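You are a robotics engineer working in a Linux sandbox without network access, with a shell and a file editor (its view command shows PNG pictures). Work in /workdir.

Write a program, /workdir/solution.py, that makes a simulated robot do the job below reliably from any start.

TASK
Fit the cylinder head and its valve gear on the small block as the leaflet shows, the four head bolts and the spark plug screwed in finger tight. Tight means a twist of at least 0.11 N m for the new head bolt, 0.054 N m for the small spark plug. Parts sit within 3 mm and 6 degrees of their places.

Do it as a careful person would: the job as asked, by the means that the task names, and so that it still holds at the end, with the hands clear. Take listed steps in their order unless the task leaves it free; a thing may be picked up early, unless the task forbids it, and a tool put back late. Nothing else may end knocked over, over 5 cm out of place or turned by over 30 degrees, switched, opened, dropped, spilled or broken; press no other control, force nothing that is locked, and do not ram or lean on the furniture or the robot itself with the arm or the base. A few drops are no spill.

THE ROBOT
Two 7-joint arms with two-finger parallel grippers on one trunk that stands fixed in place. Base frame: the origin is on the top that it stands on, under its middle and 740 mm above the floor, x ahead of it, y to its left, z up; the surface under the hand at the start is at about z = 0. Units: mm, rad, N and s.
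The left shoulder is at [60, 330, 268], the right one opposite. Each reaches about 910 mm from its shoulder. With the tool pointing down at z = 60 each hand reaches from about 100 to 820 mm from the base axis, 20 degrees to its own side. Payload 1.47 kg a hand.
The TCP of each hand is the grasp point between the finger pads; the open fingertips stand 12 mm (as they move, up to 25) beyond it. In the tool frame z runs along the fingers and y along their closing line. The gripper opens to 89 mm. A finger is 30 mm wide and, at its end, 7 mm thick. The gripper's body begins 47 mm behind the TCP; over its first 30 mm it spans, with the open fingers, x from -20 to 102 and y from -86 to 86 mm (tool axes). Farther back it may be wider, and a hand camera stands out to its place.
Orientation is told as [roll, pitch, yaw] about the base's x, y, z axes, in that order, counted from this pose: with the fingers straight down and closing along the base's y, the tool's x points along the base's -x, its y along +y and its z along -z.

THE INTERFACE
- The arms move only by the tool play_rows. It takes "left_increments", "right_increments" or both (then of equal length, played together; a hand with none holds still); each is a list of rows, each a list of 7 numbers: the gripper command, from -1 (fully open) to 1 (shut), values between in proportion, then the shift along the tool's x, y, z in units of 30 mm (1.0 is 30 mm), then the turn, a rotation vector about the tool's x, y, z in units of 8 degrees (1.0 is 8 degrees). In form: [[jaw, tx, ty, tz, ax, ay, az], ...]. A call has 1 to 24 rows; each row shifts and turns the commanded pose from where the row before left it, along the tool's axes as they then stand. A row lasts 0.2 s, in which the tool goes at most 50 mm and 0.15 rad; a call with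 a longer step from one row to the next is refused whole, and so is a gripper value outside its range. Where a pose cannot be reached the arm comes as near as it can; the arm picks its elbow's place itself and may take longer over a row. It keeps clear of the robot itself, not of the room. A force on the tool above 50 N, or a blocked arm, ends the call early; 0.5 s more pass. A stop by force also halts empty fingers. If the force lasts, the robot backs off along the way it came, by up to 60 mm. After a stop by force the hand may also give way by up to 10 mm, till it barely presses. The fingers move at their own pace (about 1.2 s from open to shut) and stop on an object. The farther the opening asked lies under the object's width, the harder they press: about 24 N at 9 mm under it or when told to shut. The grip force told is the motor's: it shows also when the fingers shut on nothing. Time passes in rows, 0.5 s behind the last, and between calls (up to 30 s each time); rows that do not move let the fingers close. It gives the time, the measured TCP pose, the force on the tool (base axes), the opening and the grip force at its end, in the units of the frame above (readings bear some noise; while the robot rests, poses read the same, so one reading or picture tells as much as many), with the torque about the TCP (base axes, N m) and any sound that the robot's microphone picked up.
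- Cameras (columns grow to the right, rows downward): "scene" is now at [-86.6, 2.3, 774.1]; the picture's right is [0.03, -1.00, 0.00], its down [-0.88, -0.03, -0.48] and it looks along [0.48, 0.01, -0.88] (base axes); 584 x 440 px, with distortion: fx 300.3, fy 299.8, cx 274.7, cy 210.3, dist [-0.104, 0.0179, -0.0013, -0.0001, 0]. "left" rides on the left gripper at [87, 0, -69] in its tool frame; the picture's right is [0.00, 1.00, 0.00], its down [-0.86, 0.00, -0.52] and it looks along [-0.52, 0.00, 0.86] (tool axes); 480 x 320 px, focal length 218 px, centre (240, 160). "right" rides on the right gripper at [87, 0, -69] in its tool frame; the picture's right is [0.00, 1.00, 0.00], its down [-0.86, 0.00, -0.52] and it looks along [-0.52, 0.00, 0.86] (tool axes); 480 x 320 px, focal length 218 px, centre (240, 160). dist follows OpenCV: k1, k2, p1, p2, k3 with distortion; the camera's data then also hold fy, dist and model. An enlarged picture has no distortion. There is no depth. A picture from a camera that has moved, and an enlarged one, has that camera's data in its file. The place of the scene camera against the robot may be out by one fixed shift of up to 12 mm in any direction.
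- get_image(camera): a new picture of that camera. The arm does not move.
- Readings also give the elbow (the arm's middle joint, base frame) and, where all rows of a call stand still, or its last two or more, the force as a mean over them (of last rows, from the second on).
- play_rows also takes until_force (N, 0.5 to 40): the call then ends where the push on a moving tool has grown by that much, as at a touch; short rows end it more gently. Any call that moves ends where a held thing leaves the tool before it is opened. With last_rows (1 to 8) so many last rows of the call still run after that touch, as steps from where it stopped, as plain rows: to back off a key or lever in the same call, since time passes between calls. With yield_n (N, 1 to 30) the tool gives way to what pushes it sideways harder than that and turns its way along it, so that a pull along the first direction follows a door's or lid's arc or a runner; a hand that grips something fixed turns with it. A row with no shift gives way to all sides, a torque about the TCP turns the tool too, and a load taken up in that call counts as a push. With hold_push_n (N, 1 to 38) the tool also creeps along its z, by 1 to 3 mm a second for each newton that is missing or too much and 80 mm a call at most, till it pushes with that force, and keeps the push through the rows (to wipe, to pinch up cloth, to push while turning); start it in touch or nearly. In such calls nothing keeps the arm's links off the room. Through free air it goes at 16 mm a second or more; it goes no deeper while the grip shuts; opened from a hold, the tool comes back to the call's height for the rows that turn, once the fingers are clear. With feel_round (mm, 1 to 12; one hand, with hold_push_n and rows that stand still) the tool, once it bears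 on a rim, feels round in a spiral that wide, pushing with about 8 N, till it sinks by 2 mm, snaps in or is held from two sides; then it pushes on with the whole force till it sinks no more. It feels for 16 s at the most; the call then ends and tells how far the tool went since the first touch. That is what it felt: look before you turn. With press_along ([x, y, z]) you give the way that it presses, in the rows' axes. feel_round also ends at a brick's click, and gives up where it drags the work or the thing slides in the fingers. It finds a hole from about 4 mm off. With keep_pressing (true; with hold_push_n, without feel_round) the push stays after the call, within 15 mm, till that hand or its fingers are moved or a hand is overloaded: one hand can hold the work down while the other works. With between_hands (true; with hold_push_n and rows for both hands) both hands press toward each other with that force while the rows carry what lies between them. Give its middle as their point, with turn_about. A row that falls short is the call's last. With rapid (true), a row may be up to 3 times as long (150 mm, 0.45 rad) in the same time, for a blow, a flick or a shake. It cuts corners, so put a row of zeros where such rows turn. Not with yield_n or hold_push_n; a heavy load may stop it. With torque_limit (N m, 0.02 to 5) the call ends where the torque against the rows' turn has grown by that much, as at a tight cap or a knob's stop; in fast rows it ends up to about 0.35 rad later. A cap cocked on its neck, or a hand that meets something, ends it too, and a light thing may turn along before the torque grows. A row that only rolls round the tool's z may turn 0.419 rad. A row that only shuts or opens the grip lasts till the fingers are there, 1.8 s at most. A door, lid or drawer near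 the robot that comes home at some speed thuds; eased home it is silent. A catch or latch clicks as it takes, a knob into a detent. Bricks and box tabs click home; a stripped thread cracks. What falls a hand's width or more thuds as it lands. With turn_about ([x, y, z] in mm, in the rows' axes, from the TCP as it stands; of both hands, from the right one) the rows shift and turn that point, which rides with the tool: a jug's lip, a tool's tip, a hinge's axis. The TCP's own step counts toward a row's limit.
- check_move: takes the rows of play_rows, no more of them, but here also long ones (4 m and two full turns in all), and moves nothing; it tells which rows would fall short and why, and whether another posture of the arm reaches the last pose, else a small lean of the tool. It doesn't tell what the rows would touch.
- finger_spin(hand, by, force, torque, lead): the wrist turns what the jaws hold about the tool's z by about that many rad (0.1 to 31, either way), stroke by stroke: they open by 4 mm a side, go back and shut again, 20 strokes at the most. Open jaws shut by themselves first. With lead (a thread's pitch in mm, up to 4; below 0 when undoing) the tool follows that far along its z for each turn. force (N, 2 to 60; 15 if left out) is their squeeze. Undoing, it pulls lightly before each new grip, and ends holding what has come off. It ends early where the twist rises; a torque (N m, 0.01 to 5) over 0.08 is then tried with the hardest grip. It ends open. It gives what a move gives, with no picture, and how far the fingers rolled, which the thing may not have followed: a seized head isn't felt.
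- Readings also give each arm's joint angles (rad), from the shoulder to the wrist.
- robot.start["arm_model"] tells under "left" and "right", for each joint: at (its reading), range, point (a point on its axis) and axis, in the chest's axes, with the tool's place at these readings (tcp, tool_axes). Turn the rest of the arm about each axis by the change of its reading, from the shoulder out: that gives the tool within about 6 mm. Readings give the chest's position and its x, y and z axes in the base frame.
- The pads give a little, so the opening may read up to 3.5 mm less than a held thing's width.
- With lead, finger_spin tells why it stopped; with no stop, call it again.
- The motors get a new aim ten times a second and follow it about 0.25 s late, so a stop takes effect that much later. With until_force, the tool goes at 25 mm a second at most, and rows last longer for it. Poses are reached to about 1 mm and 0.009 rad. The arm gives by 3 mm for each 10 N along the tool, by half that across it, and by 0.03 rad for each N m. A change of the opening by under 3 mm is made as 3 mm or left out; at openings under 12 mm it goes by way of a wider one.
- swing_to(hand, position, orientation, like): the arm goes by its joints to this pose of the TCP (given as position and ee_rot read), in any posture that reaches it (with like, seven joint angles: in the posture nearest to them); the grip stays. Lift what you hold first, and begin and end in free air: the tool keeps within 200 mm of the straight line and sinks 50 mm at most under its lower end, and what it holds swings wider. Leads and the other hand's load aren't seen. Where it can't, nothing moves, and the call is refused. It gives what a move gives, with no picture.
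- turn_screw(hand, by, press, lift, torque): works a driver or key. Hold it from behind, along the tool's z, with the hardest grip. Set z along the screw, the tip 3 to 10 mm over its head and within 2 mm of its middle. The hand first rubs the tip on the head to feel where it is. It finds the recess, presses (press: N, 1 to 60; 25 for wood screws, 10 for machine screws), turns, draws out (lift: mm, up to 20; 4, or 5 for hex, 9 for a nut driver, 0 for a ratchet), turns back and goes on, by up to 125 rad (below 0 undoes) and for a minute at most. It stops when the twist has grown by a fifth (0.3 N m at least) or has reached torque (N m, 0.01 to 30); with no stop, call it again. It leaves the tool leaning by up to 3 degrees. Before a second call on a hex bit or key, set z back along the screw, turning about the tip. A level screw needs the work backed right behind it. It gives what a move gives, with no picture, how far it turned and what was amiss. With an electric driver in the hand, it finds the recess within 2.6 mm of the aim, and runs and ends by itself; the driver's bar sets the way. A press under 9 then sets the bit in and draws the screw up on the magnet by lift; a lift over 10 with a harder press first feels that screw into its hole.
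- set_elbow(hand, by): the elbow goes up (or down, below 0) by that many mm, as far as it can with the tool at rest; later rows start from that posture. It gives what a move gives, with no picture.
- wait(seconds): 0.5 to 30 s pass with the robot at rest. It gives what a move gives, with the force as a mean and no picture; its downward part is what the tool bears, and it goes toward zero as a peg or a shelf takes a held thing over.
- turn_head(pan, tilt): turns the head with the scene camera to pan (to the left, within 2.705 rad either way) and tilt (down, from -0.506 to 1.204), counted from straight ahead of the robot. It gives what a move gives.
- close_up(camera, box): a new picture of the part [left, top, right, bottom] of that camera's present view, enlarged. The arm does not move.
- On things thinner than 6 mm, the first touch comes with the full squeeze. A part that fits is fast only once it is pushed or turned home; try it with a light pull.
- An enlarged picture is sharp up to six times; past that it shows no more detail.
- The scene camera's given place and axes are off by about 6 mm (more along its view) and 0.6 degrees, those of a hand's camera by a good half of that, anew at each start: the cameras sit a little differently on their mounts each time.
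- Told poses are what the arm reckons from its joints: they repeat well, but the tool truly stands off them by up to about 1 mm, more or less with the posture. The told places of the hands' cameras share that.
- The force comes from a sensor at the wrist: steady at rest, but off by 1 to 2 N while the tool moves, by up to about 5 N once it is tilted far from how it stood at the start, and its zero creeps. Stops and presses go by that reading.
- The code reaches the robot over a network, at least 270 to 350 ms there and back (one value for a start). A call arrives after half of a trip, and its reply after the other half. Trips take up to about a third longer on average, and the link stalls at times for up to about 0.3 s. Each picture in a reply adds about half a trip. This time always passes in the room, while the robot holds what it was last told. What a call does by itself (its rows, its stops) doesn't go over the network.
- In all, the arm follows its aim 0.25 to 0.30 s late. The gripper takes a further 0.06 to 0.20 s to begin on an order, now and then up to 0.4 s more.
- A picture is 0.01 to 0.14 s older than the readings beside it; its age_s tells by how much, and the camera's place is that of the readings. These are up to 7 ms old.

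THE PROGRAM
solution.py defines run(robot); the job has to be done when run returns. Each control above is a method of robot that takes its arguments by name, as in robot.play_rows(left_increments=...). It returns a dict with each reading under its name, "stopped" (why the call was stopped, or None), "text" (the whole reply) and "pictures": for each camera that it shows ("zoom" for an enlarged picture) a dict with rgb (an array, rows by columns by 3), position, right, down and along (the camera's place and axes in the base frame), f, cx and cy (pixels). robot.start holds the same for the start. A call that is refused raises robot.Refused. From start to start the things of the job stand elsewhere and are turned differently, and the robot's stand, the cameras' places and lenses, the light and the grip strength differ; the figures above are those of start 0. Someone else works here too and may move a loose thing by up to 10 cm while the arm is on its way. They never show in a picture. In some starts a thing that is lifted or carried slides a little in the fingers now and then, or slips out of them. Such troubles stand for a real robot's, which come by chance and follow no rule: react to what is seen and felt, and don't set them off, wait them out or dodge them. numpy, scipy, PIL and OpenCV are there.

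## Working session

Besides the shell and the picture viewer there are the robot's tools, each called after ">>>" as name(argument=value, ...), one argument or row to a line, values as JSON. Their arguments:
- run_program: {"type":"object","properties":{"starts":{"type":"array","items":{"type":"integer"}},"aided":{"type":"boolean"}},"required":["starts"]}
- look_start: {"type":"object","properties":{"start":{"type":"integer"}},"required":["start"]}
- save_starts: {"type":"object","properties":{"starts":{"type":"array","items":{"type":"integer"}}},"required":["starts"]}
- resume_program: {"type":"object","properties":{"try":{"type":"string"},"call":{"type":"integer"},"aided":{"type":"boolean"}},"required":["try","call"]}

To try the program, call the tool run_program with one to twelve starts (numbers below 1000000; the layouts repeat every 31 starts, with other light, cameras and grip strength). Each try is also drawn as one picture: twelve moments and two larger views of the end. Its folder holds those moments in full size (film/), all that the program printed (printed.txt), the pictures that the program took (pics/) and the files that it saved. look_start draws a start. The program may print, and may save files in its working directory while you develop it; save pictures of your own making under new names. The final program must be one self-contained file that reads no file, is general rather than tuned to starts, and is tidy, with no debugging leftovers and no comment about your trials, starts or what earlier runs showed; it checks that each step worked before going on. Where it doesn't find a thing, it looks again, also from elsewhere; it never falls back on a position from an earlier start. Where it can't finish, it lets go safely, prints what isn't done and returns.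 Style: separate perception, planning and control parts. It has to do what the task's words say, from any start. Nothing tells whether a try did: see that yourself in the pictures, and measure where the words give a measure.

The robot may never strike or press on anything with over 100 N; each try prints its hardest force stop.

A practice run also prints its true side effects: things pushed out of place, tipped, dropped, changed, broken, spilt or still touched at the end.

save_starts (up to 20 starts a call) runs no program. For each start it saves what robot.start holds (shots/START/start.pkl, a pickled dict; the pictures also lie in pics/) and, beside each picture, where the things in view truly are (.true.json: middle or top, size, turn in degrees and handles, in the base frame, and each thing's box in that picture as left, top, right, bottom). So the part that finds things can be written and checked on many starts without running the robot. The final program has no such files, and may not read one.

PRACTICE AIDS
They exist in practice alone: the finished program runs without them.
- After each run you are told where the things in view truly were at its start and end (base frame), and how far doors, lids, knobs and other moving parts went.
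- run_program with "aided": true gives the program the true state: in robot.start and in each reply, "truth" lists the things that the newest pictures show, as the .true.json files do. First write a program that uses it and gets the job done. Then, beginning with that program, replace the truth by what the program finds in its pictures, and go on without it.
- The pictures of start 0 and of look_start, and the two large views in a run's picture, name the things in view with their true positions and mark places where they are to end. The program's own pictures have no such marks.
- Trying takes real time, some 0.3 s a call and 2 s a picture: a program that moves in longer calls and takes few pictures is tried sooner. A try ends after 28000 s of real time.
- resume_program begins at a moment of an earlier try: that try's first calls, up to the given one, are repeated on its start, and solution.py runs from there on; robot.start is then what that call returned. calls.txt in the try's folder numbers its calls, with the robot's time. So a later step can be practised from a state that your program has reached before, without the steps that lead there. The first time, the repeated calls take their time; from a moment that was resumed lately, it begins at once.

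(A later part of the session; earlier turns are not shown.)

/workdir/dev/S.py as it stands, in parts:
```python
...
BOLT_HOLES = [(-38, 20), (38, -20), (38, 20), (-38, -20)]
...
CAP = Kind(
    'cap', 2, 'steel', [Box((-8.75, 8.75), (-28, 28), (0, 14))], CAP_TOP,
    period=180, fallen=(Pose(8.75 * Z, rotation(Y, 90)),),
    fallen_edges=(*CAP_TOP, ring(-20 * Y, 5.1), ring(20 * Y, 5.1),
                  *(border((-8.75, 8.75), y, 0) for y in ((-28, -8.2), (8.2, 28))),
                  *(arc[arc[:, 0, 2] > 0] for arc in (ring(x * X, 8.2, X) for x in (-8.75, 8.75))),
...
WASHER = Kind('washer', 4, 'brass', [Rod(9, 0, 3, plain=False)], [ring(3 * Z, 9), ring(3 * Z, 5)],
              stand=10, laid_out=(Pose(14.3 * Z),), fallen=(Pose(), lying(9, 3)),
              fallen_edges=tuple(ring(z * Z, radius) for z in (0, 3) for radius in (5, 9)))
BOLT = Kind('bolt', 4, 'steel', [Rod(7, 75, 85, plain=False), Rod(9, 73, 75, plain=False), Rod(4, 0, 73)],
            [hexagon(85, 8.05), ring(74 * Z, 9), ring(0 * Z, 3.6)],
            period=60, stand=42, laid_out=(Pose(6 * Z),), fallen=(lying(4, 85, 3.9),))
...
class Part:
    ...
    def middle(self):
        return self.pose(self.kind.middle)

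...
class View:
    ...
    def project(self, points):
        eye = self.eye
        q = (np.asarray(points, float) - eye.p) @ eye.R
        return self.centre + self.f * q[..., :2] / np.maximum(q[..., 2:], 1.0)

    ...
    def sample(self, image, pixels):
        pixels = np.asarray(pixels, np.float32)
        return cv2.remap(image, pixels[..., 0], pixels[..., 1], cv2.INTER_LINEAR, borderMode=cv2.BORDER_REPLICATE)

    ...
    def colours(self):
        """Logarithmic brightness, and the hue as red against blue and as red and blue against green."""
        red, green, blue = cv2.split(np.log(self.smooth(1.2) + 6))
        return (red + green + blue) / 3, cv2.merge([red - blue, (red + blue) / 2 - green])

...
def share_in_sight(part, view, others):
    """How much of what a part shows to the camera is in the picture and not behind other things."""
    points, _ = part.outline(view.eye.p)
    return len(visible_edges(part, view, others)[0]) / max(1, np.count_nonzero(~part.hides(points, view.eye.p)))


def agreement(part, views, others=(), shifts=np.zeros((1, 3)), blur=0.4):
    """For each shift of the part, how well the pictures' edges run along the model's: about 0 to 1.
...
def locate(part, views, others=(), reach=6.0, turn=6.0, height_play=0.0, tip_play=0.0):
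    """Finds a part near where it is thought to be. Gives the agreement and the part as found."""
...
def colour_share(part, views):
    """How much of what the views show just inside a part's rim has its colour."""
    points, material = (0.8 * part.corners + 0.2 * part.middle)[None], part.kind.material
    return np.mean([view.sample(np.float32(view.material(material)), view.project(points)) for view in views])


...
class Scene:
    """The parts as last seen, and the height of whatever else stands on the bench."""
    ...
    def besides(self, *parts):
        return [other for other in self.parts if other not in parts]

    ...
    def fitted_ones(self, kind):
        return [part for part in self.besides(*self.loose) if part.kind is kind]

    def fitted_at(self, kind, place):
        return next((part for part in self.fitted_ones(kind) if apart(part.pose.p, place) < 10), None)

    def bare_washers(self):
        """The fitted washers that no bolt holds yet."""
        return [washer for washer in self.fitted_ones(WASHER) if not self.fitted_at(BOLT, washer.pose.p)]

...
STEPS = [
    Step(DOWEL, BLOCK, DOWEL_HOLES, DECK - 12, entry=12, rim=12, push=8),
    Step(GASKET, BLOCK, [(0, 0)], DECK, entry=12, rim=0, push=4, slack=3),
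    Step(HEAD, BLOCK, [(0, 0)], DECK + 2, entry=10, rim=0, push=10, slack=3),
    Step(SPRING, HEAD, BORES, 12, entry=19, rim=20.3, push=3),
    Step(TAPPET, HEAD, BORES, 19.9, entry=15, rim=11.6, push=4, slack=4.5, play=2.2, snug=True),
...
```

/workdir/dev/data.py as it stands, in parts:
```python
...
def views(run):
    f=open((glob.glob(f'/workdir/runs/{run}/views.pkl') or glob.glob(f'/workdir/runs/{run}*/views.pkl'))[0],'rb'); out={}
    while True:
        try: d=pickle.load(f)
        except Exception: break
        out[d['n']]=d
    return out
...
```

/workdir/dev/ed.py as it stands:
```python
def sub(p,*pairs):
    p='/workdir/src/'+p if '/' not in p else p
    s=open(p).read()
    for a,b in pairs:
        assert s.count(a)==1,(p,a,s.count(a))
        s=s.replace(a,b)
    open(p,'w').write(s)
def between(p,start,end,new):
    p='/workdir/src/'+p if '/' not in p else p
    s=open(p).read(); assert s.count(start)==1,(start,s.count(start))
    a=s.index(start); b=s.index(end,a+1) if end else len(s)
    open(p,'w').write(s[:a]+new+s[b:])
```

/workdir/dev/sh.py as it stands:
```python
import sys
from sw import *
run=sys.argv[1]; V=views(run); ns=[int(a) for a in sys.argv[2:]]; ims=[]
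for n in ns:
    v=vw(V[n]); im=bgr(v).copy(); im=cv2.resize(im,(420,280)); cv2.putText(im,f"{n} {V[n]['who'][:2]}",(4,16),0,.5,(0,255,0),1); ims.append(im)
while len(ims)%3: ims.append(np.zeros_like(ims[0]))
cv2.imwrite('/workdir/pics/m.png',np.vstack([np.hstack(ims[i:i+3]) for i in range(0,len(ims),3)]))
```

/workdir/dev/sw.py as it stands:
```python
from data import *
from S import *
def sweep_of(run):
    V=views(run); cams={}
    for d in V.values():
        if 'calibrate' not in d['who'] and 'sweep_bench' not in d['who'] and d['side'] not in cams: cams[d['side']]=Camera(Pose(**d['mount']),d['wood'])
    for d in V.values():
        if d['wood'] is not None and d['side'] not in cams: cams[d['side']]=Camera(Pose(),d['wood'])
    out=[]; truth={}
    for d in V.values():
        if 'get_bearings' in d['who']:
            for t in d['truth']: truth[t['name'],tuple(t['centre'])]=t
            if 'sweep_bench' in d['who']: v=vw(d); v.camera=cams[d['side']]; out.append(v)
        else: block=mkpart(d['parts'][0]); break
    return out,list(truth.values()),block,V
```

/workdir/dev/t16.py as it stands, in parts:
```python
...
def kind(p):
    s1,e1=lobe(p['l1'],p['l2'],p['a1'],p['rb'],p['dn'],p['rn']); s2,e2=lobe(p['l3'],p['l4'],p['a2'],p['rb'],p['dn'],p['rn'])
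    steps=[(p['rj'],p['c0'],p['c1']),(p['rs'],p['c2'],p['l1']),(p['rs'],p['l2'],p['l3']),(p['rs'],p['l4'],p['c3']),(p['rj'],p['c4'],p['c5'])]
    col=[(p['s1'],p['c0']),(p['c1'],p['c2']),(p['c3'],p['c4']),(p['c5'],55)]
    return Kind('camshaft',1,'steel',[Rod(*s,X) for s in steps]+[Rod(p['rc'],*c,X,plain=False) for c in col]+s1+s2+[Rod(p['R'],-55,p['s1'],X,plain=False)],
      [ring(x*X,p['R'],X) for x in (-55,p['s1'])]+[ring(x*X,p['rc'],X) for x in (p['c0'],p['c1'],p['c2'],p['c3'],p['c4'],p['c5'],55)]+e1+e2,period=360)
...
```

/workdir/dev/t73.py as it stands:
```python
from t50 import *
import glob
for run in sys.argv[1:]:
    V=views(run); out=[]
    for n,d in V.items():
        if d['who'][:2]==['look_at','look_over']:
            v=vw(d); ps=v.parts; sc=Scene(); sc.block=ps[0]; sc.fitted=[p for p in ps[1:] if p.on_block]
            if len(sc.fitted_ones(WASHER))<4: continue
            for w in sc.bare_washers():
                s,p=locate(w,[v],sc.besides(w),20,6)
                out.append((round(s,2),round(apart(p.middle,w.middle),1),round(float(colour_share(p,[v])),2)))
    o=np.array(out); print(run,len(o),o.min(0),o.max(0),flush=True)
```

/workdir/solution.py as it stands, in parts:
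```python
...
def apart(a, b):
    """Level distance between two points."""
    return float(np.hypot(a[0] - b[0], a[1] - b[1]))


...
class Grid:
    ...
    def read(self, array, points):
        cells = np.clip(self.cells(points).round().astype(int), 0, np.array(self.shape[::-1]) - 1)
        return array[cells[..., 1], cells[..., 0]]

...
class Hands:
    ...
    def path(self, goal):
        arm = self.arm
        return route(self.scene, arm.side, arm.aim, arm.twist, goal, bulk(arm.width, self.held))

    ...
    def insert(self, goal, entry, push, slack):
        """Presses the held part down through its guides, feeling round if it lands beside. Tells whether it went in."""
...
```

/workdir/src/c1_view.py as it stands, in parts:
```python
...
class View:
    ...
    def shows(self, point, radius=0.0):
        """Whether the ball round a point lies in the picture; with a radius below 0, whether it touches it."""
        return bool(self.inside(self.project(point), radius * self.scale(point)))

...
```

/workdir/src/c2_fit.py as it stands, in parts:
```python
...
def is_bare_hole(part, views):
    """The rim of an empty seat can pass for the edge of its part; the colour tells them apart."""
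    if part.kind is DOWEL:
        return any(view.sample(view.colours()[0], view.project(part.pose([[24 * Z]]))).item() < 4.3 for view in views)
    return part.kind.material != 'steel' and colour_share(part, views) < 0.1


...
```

```bash
cd /workdir; sed -n 1,200p dev/mock.py
```

```text
import sys,os; sys.path.insert(0,'/workdir/dev')
import data, pickle, numpy as np
from scipy.spatial.transform import Rotation
data.build(os.environ.get('TAIL','/workdir/dev/x_log.py'),'/tmp/M.py'); sys.path.insert(0,'/tmp'); os.makedirs('/tmp/mock',exist_ok=True); os.chdir('/tmp/mock')
import M
K={k.name:k for k in (M.BLOCK,*M.LOOSE_KINDS)}; mk=lambda t:M.Part(K[t[0]],M.Pose(t[1],t[2]))
b,l,cl,rel=pickle.load(open(f'/tmp/scene{sys.argv[1]}.pkl','rb'))
class Robot:
    class Refused(Exception): pass
    def __init__(s):
        s.P={'left':M.Pose.tool((317,44,374),0),'right':M.Pose.tool((403,-227,288),0)}; s.w={'left':88.7,'right':88.7}; s.t=0; s.start=s.rd()
    def rd(s,stopped=None):
        d=dict(clock=s.t,stopped=stopped,text='',pictures={})
        for k,p in s.P.items():
            d.update({k+'_position':p.p,k+'_ee_rot':Rotation.from_matrix(p.R@M.TOOL_DOWN).as_euler('xyz'),k+'_grip_width':s.w[k],k+'_force':[0,0,0],k+'_joint angles':[0]*6+[np.radians(M.wrist_twist(k,p))*M.SIDE_SIGN[k]]})
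        return d
    def play_rows(s,**k):
        side='left' if 'left_increments' in k else 'right'; rows=k[side+'_increments']; assert 1<=len(rows)<=24
        for r in rows:
            assert np.linalg.norm(r[1:4])*30<=50 and np.linalg.norm(r[4:])*8<=8.6,r
            s.P[side]=s.P[side]@M.Pose(np.array(r[1:4])*30,M.rotation(np.array(r[4:])*8,1)); s.t+=.2
            w=(1-r[0])/2*88.7; f=sys._getframe(); 
            if w<1:
                while f and f.f_code.co_name!='take': f=f.f_back
                if f: s.w[side]=f.f_locals['way'].hold.width
            else: s.w[side]=w
        if 'hold_push_n' in k:
            f=sys._getframe()
            while f and 'goal' not in f.f_locals: f=f.f_back
            s.P[side]=f.f_locals['goal']
        return s.rd()
    def check_move(s,**k): return s.rd()
    def set_elbow(s,**k): return s.rd()
    def swing_to(s,hand,position,orientation,like): s.P[hand]=M.Pose.tool(position,np.degrees(orientation[2])); return s.rd()
    def finger_spin(s,hand,**k): s.P[hand]=s.P[hand].shifted(-7.5*M.Z); return s.rd('the twist at the wrist rose to the torque asked for')
    def close_up(s,camera,box):
        e=s.P[camera]@M.HAND_CAMERA; k=480/(box[2]-box[0]); d=s.rd()
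        d['pictures']['zoom']=dict(rgb=np.full((320,480,3),120,np.uint8),f=218*k,cx=(240-box[0])*k,cy=(160-box[1])*k,position=e.p,right=e.R[:,0],down=e.R[:,1],along=e.R[:,2]); return d
M.locate=lambda part,*a,**k:(1.0,M.Part(part.kind,part.pose)); M.locate_fallen=M.locate; M.read_roll=lambda s,*a:s.pose; M.calibrate=lambda c,v,b:M.Part(b.kind,b.pose)
M.is_bare_hole=lambda *a:False
def fb(s,v): s.block=mk(b); s.clutter=cl
def ts(s,v):
    s.loose=[mk(x) for x in l]
    if len(sys.argv)>2:
        c=s.loose_ones(M.CAMSHAFT)[0]; c.pose=c.pose@M.Pose(R=M.rotation(M.X,float(sys.argv[2])))
M.Scene.find_block=fb; M.Scene.take_stock=ts; M.Scene.map_heights=lambda s,v:setattr(s,'relief',rel)
M.run(Robot())
```

```bash
cd /workdir/dev; (timeout 200 python3 t73.py 033_start21 033_start23 033_start24 033_start25 033_start26 > /tmp/a.txt 2>&1 & timeout 200 python3 mock.py 22 > /tmp/b.txt 2>&1; wait); cat /tmp/a.txt /tmp/b.txt; tail -3 /tmp/mock/log.txt; grep -E "camshaft" /tmp/mock/log.txt | head
```

```text
033_start21 10 [0.8 0.  0. ] [0.92 0.8  1.  ]
033_start23 4 [0.87 0.3  1.  ] [0.93 1.6  1.  ]
033_start24 14 [0.88 0.2  0.74] [0.94 3.1  1.  ]
033_start25 10 [0.87 0.3  1.  ] [0.93 1.3  1.  ]
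033_start26 10 [0.77 0.1  0.57] [0.9 0.5 1. ]
 741   468   64    finger_spin l [] at[208. 180. 168.] STOP=the twist at the wrist rose to the torque asked for | 
 741   468   64   screwed (True, np.float64(7.5))
 744   472   64 END []
 348   204   42   examined #132 camshaft [147.7 210.6  20.5] roll0.0
 350   204   48 way camshaft left lean0 hold3 tw-5 open31 g[ 1. -9. 15.] crowd14 SPOT[460.   620.    16.46]
 356   211   48   gripped #134 camshaft [147.8 210.6  20.5] w19.0 F[0 0 0]
 358   212   48   lifted #135 camshaft [147.8 210.6  50.5] w19.0 F[0 0 0]
 361   219   48   entry #136 camshaft [460.  619.9  40.5] w19.0 F[0 0 0]
 384   240   49   examined #144 camshaft [460.  620.   16.5] roll0.0
 386   240   49 way camshaft left lean0 hold0 tw52 open18 g[-52.   0.  37.] crowd0 seat tilt0
 392   244   49   gripped #146 camshaft [460.  620.   16.5] w6.0 F[0 0 0]
 394   244   49   lifted #147 camshaft [460.  619.9  46.5] w6.0 F[0 0 0]
 397   250   49   entry #148 camshaft [235.  183.1 161.1] w6.0 F[0 0 0]
```

```bash
cd /workdir/dev; cat > t74.py <<'EOF'
from t50 import *
for run in sys.argv[1:]:
    V=views(run)
    for n,d in V.items():
        if d['who'][:2]==['look_at','look_over'] or d['who'][0]=='look_over':
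            v=vw(d); ps=v.parts; sc=Scene(); sc.block=ps[0]; sc.fitted=[p for p in ps[1:] if p.on_block]
            ws=sc.bare_washers()
            if ws: print(n,d['who'][0],[(round(float(colour_share(w,[v])),2),round(share_in_sight(w,v,sc.besides(w)),2)) for w in ws if v.shows(w.middle,0)])
EOF
python3 t74.py 033_start21; sed -n 1,123p ../src/c1_view.py
```

```text
172 look_at [(1.0, np.float64(1.0))]
173 look_over [(1.0, np.float64(1.0))]
179 look_at [(1.0, np.float64(1.0)), (0.95, np.float64(1.0))]
180 look_over [(0.93, np.float64(1.0))]
186 look_at [(1.0, np.float64(1.0)), (1.0, np.float64(1.0)), (0.0, np.float64(1.0))]
187 look_over [(1.0, np.float64(1.0))]
193 look_at [(1.0, np.float64(1.0)), (0.99, np.float64(1.0)), (1.0, np.float64(1.0)), (1.0, np.float64(1.0))]
194 look_over [(1.0, np.float64(1.0))]
200 look_at [(1.0, np.float64(1.0)), (0.0, np.float64(1.0)), (1.0, np.float64(1.0))]
201 look_over []
207 look_at [(0.0, np.float64(1.0)), (1.0, np.float64(1.0))]
208 look_over []
214 look_at [(1.0, np.float64(1.0))]
215 look_over []


# ----------------------------------------------------------------------------------------------
# Perception: pictures
# ----------------------------------------------------------------------------------------------

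@dataclass
class Camera:
    """What is learnt about a hand's camera on this run."""
    mount: Pose = Pose()        # its true place, counted from its told place
    wood: np.ndarray = None     # the bench's hue as it sees it


class View:
    """An enlarged picture with its pinhole camera, and the hand that may hide some of it."""

    def __init__(self, picture, camera, hand):
        self.rgb, self.f = picture['rgb'], picture['f']
        self.centre = np.array([picture['cx'], picture['cy']]) - 0.5
        self.told = Pose(picture['position'], np.transpose([picture[k] for k in ('right', 'down', 'along')]))
        self.camera, self.hand = camera, hand
        self._fields = {}

    @property
    def eye(self):
        return self.told @ self.camera.mount

    def project(self, points):
        eye = self.eye
        q = (np.asarray(points, float) - eye.p) @ eye.R
        return self.centre + self.f * q[..., :2] / np.maximum(q[..., 2:], 1.0)

    def scale(self, point):
        """Pixels per mm at a point."""
        eye = self.eye
        return self.f / max(1.0, float((point - eye.p) @ eye.R[:, 2]))

    def inside(self, pixels, margin=2.0):
        height, width = self.rgb.shape[:2]
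        return ((pixels >= margin) & (pixels <= [width - 1 - margin, height - 1 - margin])).all(-1)

    def shows(self, point, radius=0.0):
        """Whether the ball round a point lies in the picture; with a radius below 0, whether it touches it."""
        return bool(self.inside(self.project(point), radius * self.scale(point)))

    def sample(self, image, pixels):
        pixels = np.asarray(pixels, np.float32)
        return cv2.remap(image, pixels[..., 0], pixels[..., 1], cv2.INTER_LINEAR, borderMode=cv2.BORDER_REPLICATE)

    def smooth(self, blur):
        return cv2.GaussianBlur(self.rgb.astype(np.float32), (0, 0), blur)

    def colours(self):
        """Logarithmic brightness, and the hue as red against blue and as red and blue against green."""
        red, green, blue = cv2.split(np.log(self.smooth(1.2) + 6))
        return (red + green + blue) / 3, cv2.merge([red - blue, (red + blue) / 2 - green])

    def material(self, name):
        """The pixels that have a material's colour."""
        if name not in self._fields:
            light, hue = self.colours()
            warm, purple = cv2.split(hue - self.camera.wood.astype(np.float32))
            bench = (np.hypot(warm / 0.17, purple / 0.03) < 1) & (light > 3.4)
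            rack = (warm > -0.08) & (warm < 0.45) & (purple > 0.025)
            plate = (warm < -0.48) & (light > 3)
            self._fields.update(
                {'any': np.ones_like(bench), 'not bare': ~(bench | plate)}, ground=bench | rack | plate, plate=plate,
                steel=(warm < -0.15) & (warm > -0.56) & (purple > 0),
                blue=(warm < -0.7) & (purple > 0.09),
                orange=warm > 0.25,
                brass=(purple < -0.06 - 0.3 * np.maximum(0, 4.5 - light)) & (warm > -0.25) & (light > 3.5))
        return self._fields[name]

    def edge_field(self, blur):
        """Per pixel the doubled direction of the colour's slope, of length near 1 on a clear edge."""
        blur = max(1.0, round(2 * blur) / 2)
        if blur not in self._fields:
            image = self.smooth(blur)
            gx, gy = cv2.Sobel(image, -1, 1, 0, scale=blur / 8), cv2.Sobel(image, -1, 0, 1, scale=blur / 8)
            xx, yy, xy = (gx * gx).sum(2), (gy * gy).sum(2), (gx * gy).sum(2)
            weight = xx + yy + (0.035 * (image.mean(2) + 25)) ** 2
            self._fields[blur] = cv2.merge([(xx - yy) / weight, 2 * xy / weight]).astype(np.float16)
        return self._fields[blur].astype(np.float32)


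def bench_hue(views):
    """The commonest hue of the well lit pixels."""
    hues = np.vstack([hue[::4, ::4][light[::4, ::4] > 3.8] for light, hue in (view.colours() for view in views)])
    common = np.median(hues, 0)
    for radius in (0.2, 0.1, 0.08):
        common = np.median(hues[np.linalg.norm(hues - common, axis=1) < radius], 0)
    return common


class Grid:
    """Square cells over a rectangle of the bench; arrays on it are indexed [y, x]."""

    def __init__(self, low, high, pitch):
        self.low, self.pitch = np.array(low[:2], float), pitch
        self.shape = tuple(int(count) for count in np.ceil((np.array(high[:2]) - self.low) / pitch)[::-1])

    def cells(self, points):
        return (np.asarray(points)[..., :2] - self.low) / self.pitch

    def place(self, cells):
        return self.low + self.pitch * np.asarray(cells, float)

    def read(self, array, points):
        cells = np.clip(self.cells(points).round().astype(int), 0, np.array(self.shape[::-1]) - 1)
        return array[cells[..., 1], cells[..., 0]]

    def fill(self, array, points, value):
        """Paints the convex hull of the points."""
        hull = cv2.convexHull((16 * self.cells(points)).round().astype(np.int32))
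        return cv2.fillConvexPoly(array, hull, float(value), shift=4)

    def flatten(self, view, image, z):
        """An image of a view as it lies on the plane at height z; 0 where the view does not reach."""
        eye = view.eye
        lens = np.array([[view.f, 0, view.centre[0]], [0, view.f, view.centre[1]], [0, 0, 1]])
        plane = np.transpose([self.pitch * X, self.pitch * Y, [*self.low, z] - eye.p])
        return cv2.warpPerspective(image.astype(np.float32), lens @ eye.R.T @ plane, self.shape[::-1],
                                   flags=cv2.INTER_LINEAR | cv2.WARP_INVERSE_MAP)
```

```bash
cd /workdir/dev; python3 sh.py 033_start21 186 187 193 200 207 214; cat > t75.py <<'EOF'
from t50 import *
V=views('033_start21')
for n in (186,187,193,200,207):
    v=vw(V[n]); ws=[p for p in v.parts if p.kind is WASHER and p.on_block]
    light,hue=v.colours(); rel=hue-v.camera.wood.astype(np.float32)
    for w in ws:
        if v.shows(w.middle,0):
            px=v.project((0.8*w.corners+0.2*w.middle)[None]); print(n,w.middle.round(),np.median(v.sample(light,px)).round(2),np.median(v.sample(rel,px)[0],0).round(3), v.sample(v.rgb,px)[0].mean(0).round())
EOF
python3 t75.py
```

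```text
186 [ 355. -181.  143.] 5.11 [ 0.43 -0.2 ] [235. 191.  94.]
186 [ 315. -258.  143.] 5.0 [ 0.46 -0.19] [217. 172.  83.]
186 [ 356. -257.  143.] 5.46 [-0.3   0.01] [248. 237. 205.]
187 [ 356. -257.  143.] 5.3 [ 0.   -0.13] [234. 218. 141.]
193 [ 355. -181.  143.] 5.06 [ 0.46 -0.19] [216. 178.  90.]
193 [ 315. -258.  143.] 5.07 [ 0.39 -0.18] [225. 182.  92.]
193 [ 356. -257.  143.] 5.31 [ 0.15 -0.16] [253. 229. 135.]
193 [ 315. -180.  143.] 5.05 [ 0.44 -0.18] [225. 180.  89.]
200 [ 355. -180.  143.] 4.04 [-0.31  0.05] [61. 54. 47.]
200 [ 315. -258.  143.] 5.03 [ 0.46 -0.19] [226. 179.  87.]
200 [ 356. -257.  143.] 5.5 [-0.32 -0.01] [254. 248. 213.]
200 [ 315. -181.  143.] 4.19 [ 0.58 -0.21] [100.  75.  31.]
207 [ 355. -180.  143.] 4.04 [-0.31  0.05] [56. 50. 44.]
207 [ 315. -258.  143.] 3.95 [-0.17  0.03] [63. 52. 36.]
207 [ 356. -257.  143.] 5.47 [-0.29 -0.  ] [252. 240. 204.]
207 [ 315. -180.  143.] 4.17 [ 0.58 -0.21] [95. 72. 30.]
```

View /workdir/dev/pics/m.png

```text
The path /workdir/dev/pics/m.png does not exist. Please provide a valid path.
```

```bash
cd /workdir; grep -n "colour_share" src/*.py; cat dev/sh.py; cat src/c3_search.py
```

```text
src/c2_fit.py:178:def colour_share(part, views):
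src/c2_fit.py:188:    return part.kind.material != 'steel' and colour_share(part, views) < 0.1
src/c3_search.py:115:    return distinct([(0.85 * score, part) for score, part in results if colour_share(part, views) > 0.2], known)
import sys
from sw import *
run=sys.argv[1]; V=views(run); ns=[int(a) for a in sys.argv[2:]]; ims=[]
for n in ns:
    v=vw(V[n]); im=bgr(v).copy(); im=cv2.resize(im,(420,280)); cv2.putText(im,f"{n} {V[n]['who'][:2]}",(4,16),0,.5,(0,255,0),1); ims.append(im)
while len(ims)%3: ims.append(np.zeros_like(ims[0]))
cv2.imwrite('/workdir/pics/m.png',np.vstack([np.hstack(ims[i:i+3]) for i in range(0,len(ims),3)]))


# ----------------------------------------------------------------------------------------------
# Perception: searching the bench
# ----------------------------------------------------------------------------------------------

BENCH = Grid((-6, -800), (760, 800), 2.0)


def blanked(view, parts):
    """1 where a view shows neither the hand nor these parts, else 0. Things may stand on the block's plate."""
    free = np.ones(view.rgb.shape[:2], np.uint8)
    for part in (view.hand, *parts):
        if view.shows(part.middle, -part.kind.radius):
            for solid in part.kind.solids:
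                if solid is not PLATE:
                    pixels = view.project(part.pose(solid.corners))
                    cv2.fillConvexPoly(free, cv2.convexHull(pixels.round().astype(np.int32)), 0)
    return cv2.erode(free, np.ones((5, 5)))


def material_map(views, material, z, known=()):
    """The share of the views that see a material at each cell of the plane at height z."""
    sums = np.zeros((*BENCH.shape, 2), np.float32)
    for view in views:
        free = blanked(view, known)
        sums += BENCH.flatten(view, cv2.merge([free, free * view.material(material)]), z)
    return sums[..., 1] / np.maximum(sums[..., 0], 0.5)


def signed_distance(mask):
    """For each cell of the bench the mm to the mask; below 0 inside it."""
    outside, inside = (cv2.distanceTransform(side.astype(np.uint8), cv2.DIST_L2, 5) for side in (~mask, mask))
    return BENCH.pitch * np.clip(outside - inside, -500, 500)


def find_clutter(views):
    """Where the bench ends, or bears something wider than any part: the leaflet, a bottle, the robot."""
    labels, _ = ndimage.label(material_map(views, 'ground', 0) > 0.2)
    taken = labels != 1 + np.bincount(labels.ravel())[1:].argmax()
    core = (signed_distance(taken) < -54) | (signed_distance(labels == 0) < -30) & (material_map(views, 'any', 0) < 0.5)
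    clutter = ndimage.binary_propagation(core & taken, mask=taken & (signed_distance(core) < 80)).astype(np.uint8)
    for post in POSTS:
        BENCH.fill(clutter, post.corners, 1)
    return clutter > 0


def likely_places(part, views, known, clutter, count):
    """The part, shifted and turned to where a patch of its colour has its size and shape."""
    solids = [part.pose(solid.corners) for solid in part.kind.solids]
    corners = np.vstack(solids)[:, :2]
    share = material_map(views, part.kind.material, solids[0][:, 2].max(), [*POSTS, *known])
    half = BENCH.pitch * np.ceil(np.hypot(*corners.T).max() / BENCH.pitch + 4)
    stamp = Grid([-half] * 2, [half + BENCH.pitch / 2] * 2, BENCH.pitch)
    rim_weight = 2.5 if part.kind.radius < 50 else 1.2
    yaws, scores = np.arange(0, max(part.period, 1), 10), []
    for yaw in yaws:
        inner = np.zeros(stamp.shape, np.float32)
        for points in solids:
            stamp.fill(inner, points @ rotation(Z, yaw).T, 1)
        rim = cv2.dilate(inner, np.ones((7, 7))) - inner
        scores.append(cv2.filter2D(share ** 2, -1, inner / inner.sum() - rim_weight * rim / rim.sum()))
    tie_break = np.linspace(0, 1e-6, share.size).reshape(share.shape)
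    best, best_yaw = np.max(scores, 0) + tie_break, yaws[np.argmax(scores, 0)]
    window = 2 * int(np.ptp(corners, axis=0).min() / 2 / BENCH.pitch + 1) + 1
    peaks = (best == ndimage.maximum_filter(best, window)) & (best > 0.02) & (signed_distance(clutter) > 4)
    rows, columns = np.nonzero(peaks)
    order = np.argsort(-best[rows, columns])[:count]
    return [Part(part.kind, Pose.level([*BENCH.place((column, row)), 0], best_yaw[row, column]) @ part.pose)
            for row, column in zip(rows[order], columns[order])]


def search(kind, views, known, clutter, fallen=False):
    """The parts of a kind that the views show, apart from those known, each with its agreement, the best first."""
    results, reach = [], 5 + kind.radius / 10
    for pose in kind.laid_out + (kind.fallen if fallen else ()):
        guesses = likely_places(Part(kind, pose), views, known, clutter, kind.count + int(2 + 80 / kind.radius))
        for rank, guess in enumerate(resting(guess, known) for guess in guesses):
            near = best_views(views, guess)
            turn = 30 if guess.period == 60 else 90 if guess.on_side and kind.radius < 15 else 8
            for flip in ((0, 180) if guess.period == 360 else (0,)) if near else ():
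                part = guess.turned(Z, flip)
                if fallen and rank <= kind.count and not part.on_stand:
                    score, part = locate_fallen(part, near, known, reach, turn)
                else:
                    score, part = locate(part, near, known, reach, turn, height_play=12 * (kind is BLOCK))
                results.append((score * min(1, 1.5 * sum(share_in_sight(part, view, known) for view in near)), part))
    return distinct(results, known)


def search_work(kind, views, known):
    """Like `search`, but warier, for a part that has fallen onto the block or onto what is fitted there."""
    deck = next(part for part in known if part.kind is BLOCK).pose(DECK * Z)
    grid, guesses = Grid(deck - 75, deck + 75, max(1.5, kind.radius / 20)), []
    heights = np.zeros(grid.shape, np.float32)
    solids = [part.pose(solid.corners) for part in known for solid in part.kind.solids]
    for corners in sorted(solids, key=lambda corners: corners[:, 2].max()):
        grid.fill(heights, corners, corners[:, 2].max())
    rows, columns = np.nonzero(heights >= DECK)
    for pose in kind.fallen + ((Pose(8 * Z),) if kind is CAMSHAFT else () if kind.stand else (Pose(),)):
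        for yaw in range(0, max(1, int(Part(kind, pose).period)), 6):
            part = Part(kind, Pose.level(deck, yaw) @ pose)
            rests = cv2.dilate(heights, grid.fill(np.zeros(grid.shape, np.uint8), 0.8 * part.corners + 0.2 * deck, 1))
            shifts = np.column_stack([grid.place(np.transpose([columns, rows])), rests[rows, columns]]) - deck
            scores = agreement(part, views, (), shifts, grid.pitch / 1.5)
            for _ in range(6):
                best = shifts[scores.argmax()]
                guesses.append((scores.max(), part.moved(Pose(best))))
                scores[np.linalg.norm(shifts - best, axis=1) < 10] = 0
    if kind in WIDE_KINDS:
        results = [locate_fallen(part, views, known, 5, 4) for _, part in sorted(guesses, key=by_score)[-6:]]
        results += [locate_fallen(part.turned(part.pose.R[:, 2], 180), views, known, 2, 2) for _, part in results]
    else:
        results = [locate(part, views, known, 2, 4, height_play=2) for _, part in distinct(guesses, known)[:8]]
    return distinct([(0.85 * score, part) for score, part in results if colour_share(part, views) > 0.2], known)


def distinct(results, known):
    """The (agreement, part) pairs, the best first, without those that overlap a better or a known part."""
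    found = []
    for score, part in sorted(results, key=by_score, reverse=True):
        if not any(part.overlaps(other) for other in [*known, *(better for _, better in found)]):
            found.append((score, part))
    return found


def calibrate(camera, views, block):
    """Learns the camera's mount from views of the bare deck. Gives the block as this camera then sees it."""
    sightings = [(view, *locate(block, [view], reach=12, turn=2, height_play=12)) for view in views]
    matches = [match_edges(seen, view, (), 0.6) for view, score, seen in sightings if score > 0.7]
    spread = np.array([4, 4, 7, 0.4, 0.4, 0.4, 10, 10, 3])

    def block_pose(values):
        return Pose.level([block.pose.p[0] + values[6], block.pose.p[1] + values[7], 0], block.pose.yaw + values[8])

    def misses(values):
        camera.mount = Pose(values[:3], rotation(values[3:6], 1))
        return np.concatenate([found.misses(block_pose(values)) for found in matches] + [values / spread])

    values = least_squares(misses, np.zeros(9), loss='soft_l1', f_scale=0.5).x
    if len(matches) >= 3 and np.median(np.abs(misses(values))) < 0.5:
        return Part(BLOCK, block_pose(values))
    camera.mount = Pose()
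    return None
```

View /workdir/pics/m.png

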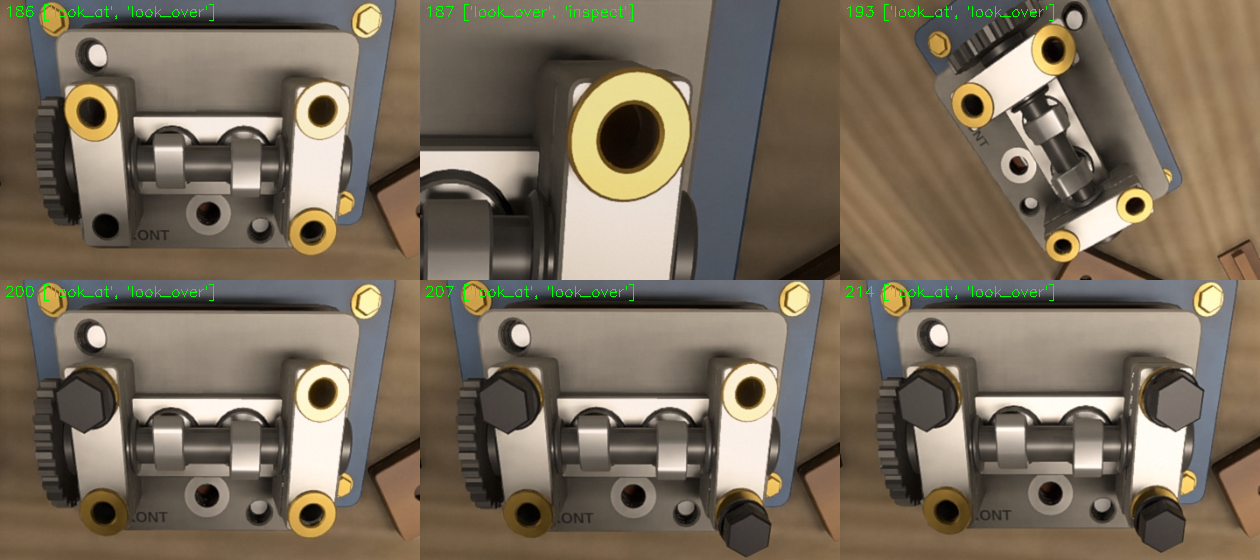

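```bash
cd /workdir/dev; cat > t76.py <<'EOF'
from t50 import *
bare=[];real=[]
for run in sys.argv[1:]:
    V=views(run)
    for n,d in V.items():
        if d['who'][:2]==['look_at','look_over'] or d['who'][0]=='look_over':
            v=vw(d); ps=v.parts; sc=Scene(); sc.block=ps[0]; sc.fitted=[p for p in ps[1:] if p.on_block]
            if len(sc.fitted_ones(CAP))<2: continue
            for hole in BOLT_HOLES:
                seat=STEPS[7].seat(sc,hole); w=sc.fitted_at(WASHER,seat.p)
                if sc.fitted_at(BOLT,seat.p) or not v.shows(seat.p,10): continue
                p0=w or Part(WASHER,seat)
                s,p=locate(p0,[v],sc.besides(p0),4,6)
                (real if w else bare).append(round(float(agreement(p,[v])[0]),2))
print('bare',len(bare),sorted(bare)[-8:]); print('real',len(real),sorted(real)[:8])
EOF
(timeout 250 python3 t76.py 033_start21 033_start23 033_start24 033_start25 033_start26 > /tmp/a.txt 2>&1 & timeout 250 python3 t76.py 033_start27 033_start28 033_start29 033_start30 033_start48 > /tmp/b.txt 2>&1; wait); cat /tmp/a.txt /tmp/b.txt
```

```text
bare 70 [0.6, 0.6, 0.6, 0.61, 0.61, 0.61, 0.62, 0.66]
real 99 [0.77, 0.78, 0.8, 0.8, 0.81, 0.82, 0.83, 0.85]
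bare 56 [0.61, 0.61, 0.61, 0.61, 0.62, 0.62, 0.63, 0.66]
real 81 [0.72, 0.76, 0.76, 0.77, 0.77, 0.78, 0.8, 0.8]
```

```bash
cd /workdir; cat > /tmp/e38.py <<'EOF'
import sys; sys.path.insert(0,'/workdir/dev')
from ed import *
sub('c2_fit.py',
("""the colour tells them apart.\"\"\"
""","""the colour tells them apart, unless it glares.\"\"\"
"""),
("""    return part.kind.material != 'steel' and colour_share(part, views) < 0.1
""","""    unmistakable = part.kind is WASHER and agreement(part, views)[0] > 0.7
    return part.kind.material != 'steel' and colour_share(part, views) < 0.1 and not unmistakable
"""))
EOF
python3 /tmp/e38.py; awk 'length>120' src/*.py; cd dev; timeout 250 python3 mock.py 1 150; tail -2 /tmp/mock/log.txt; cd ..; python3 dev/data.py dev/x_log.py; cp -r src old/src_036; python3 -c "
import ast;ast.parse(open('solution.py').read())"; grep -c FORCED solution.py
```

```text
 760   491  106   screwed (True, np.float64(7.5))
 763   496  106 END []
0
```

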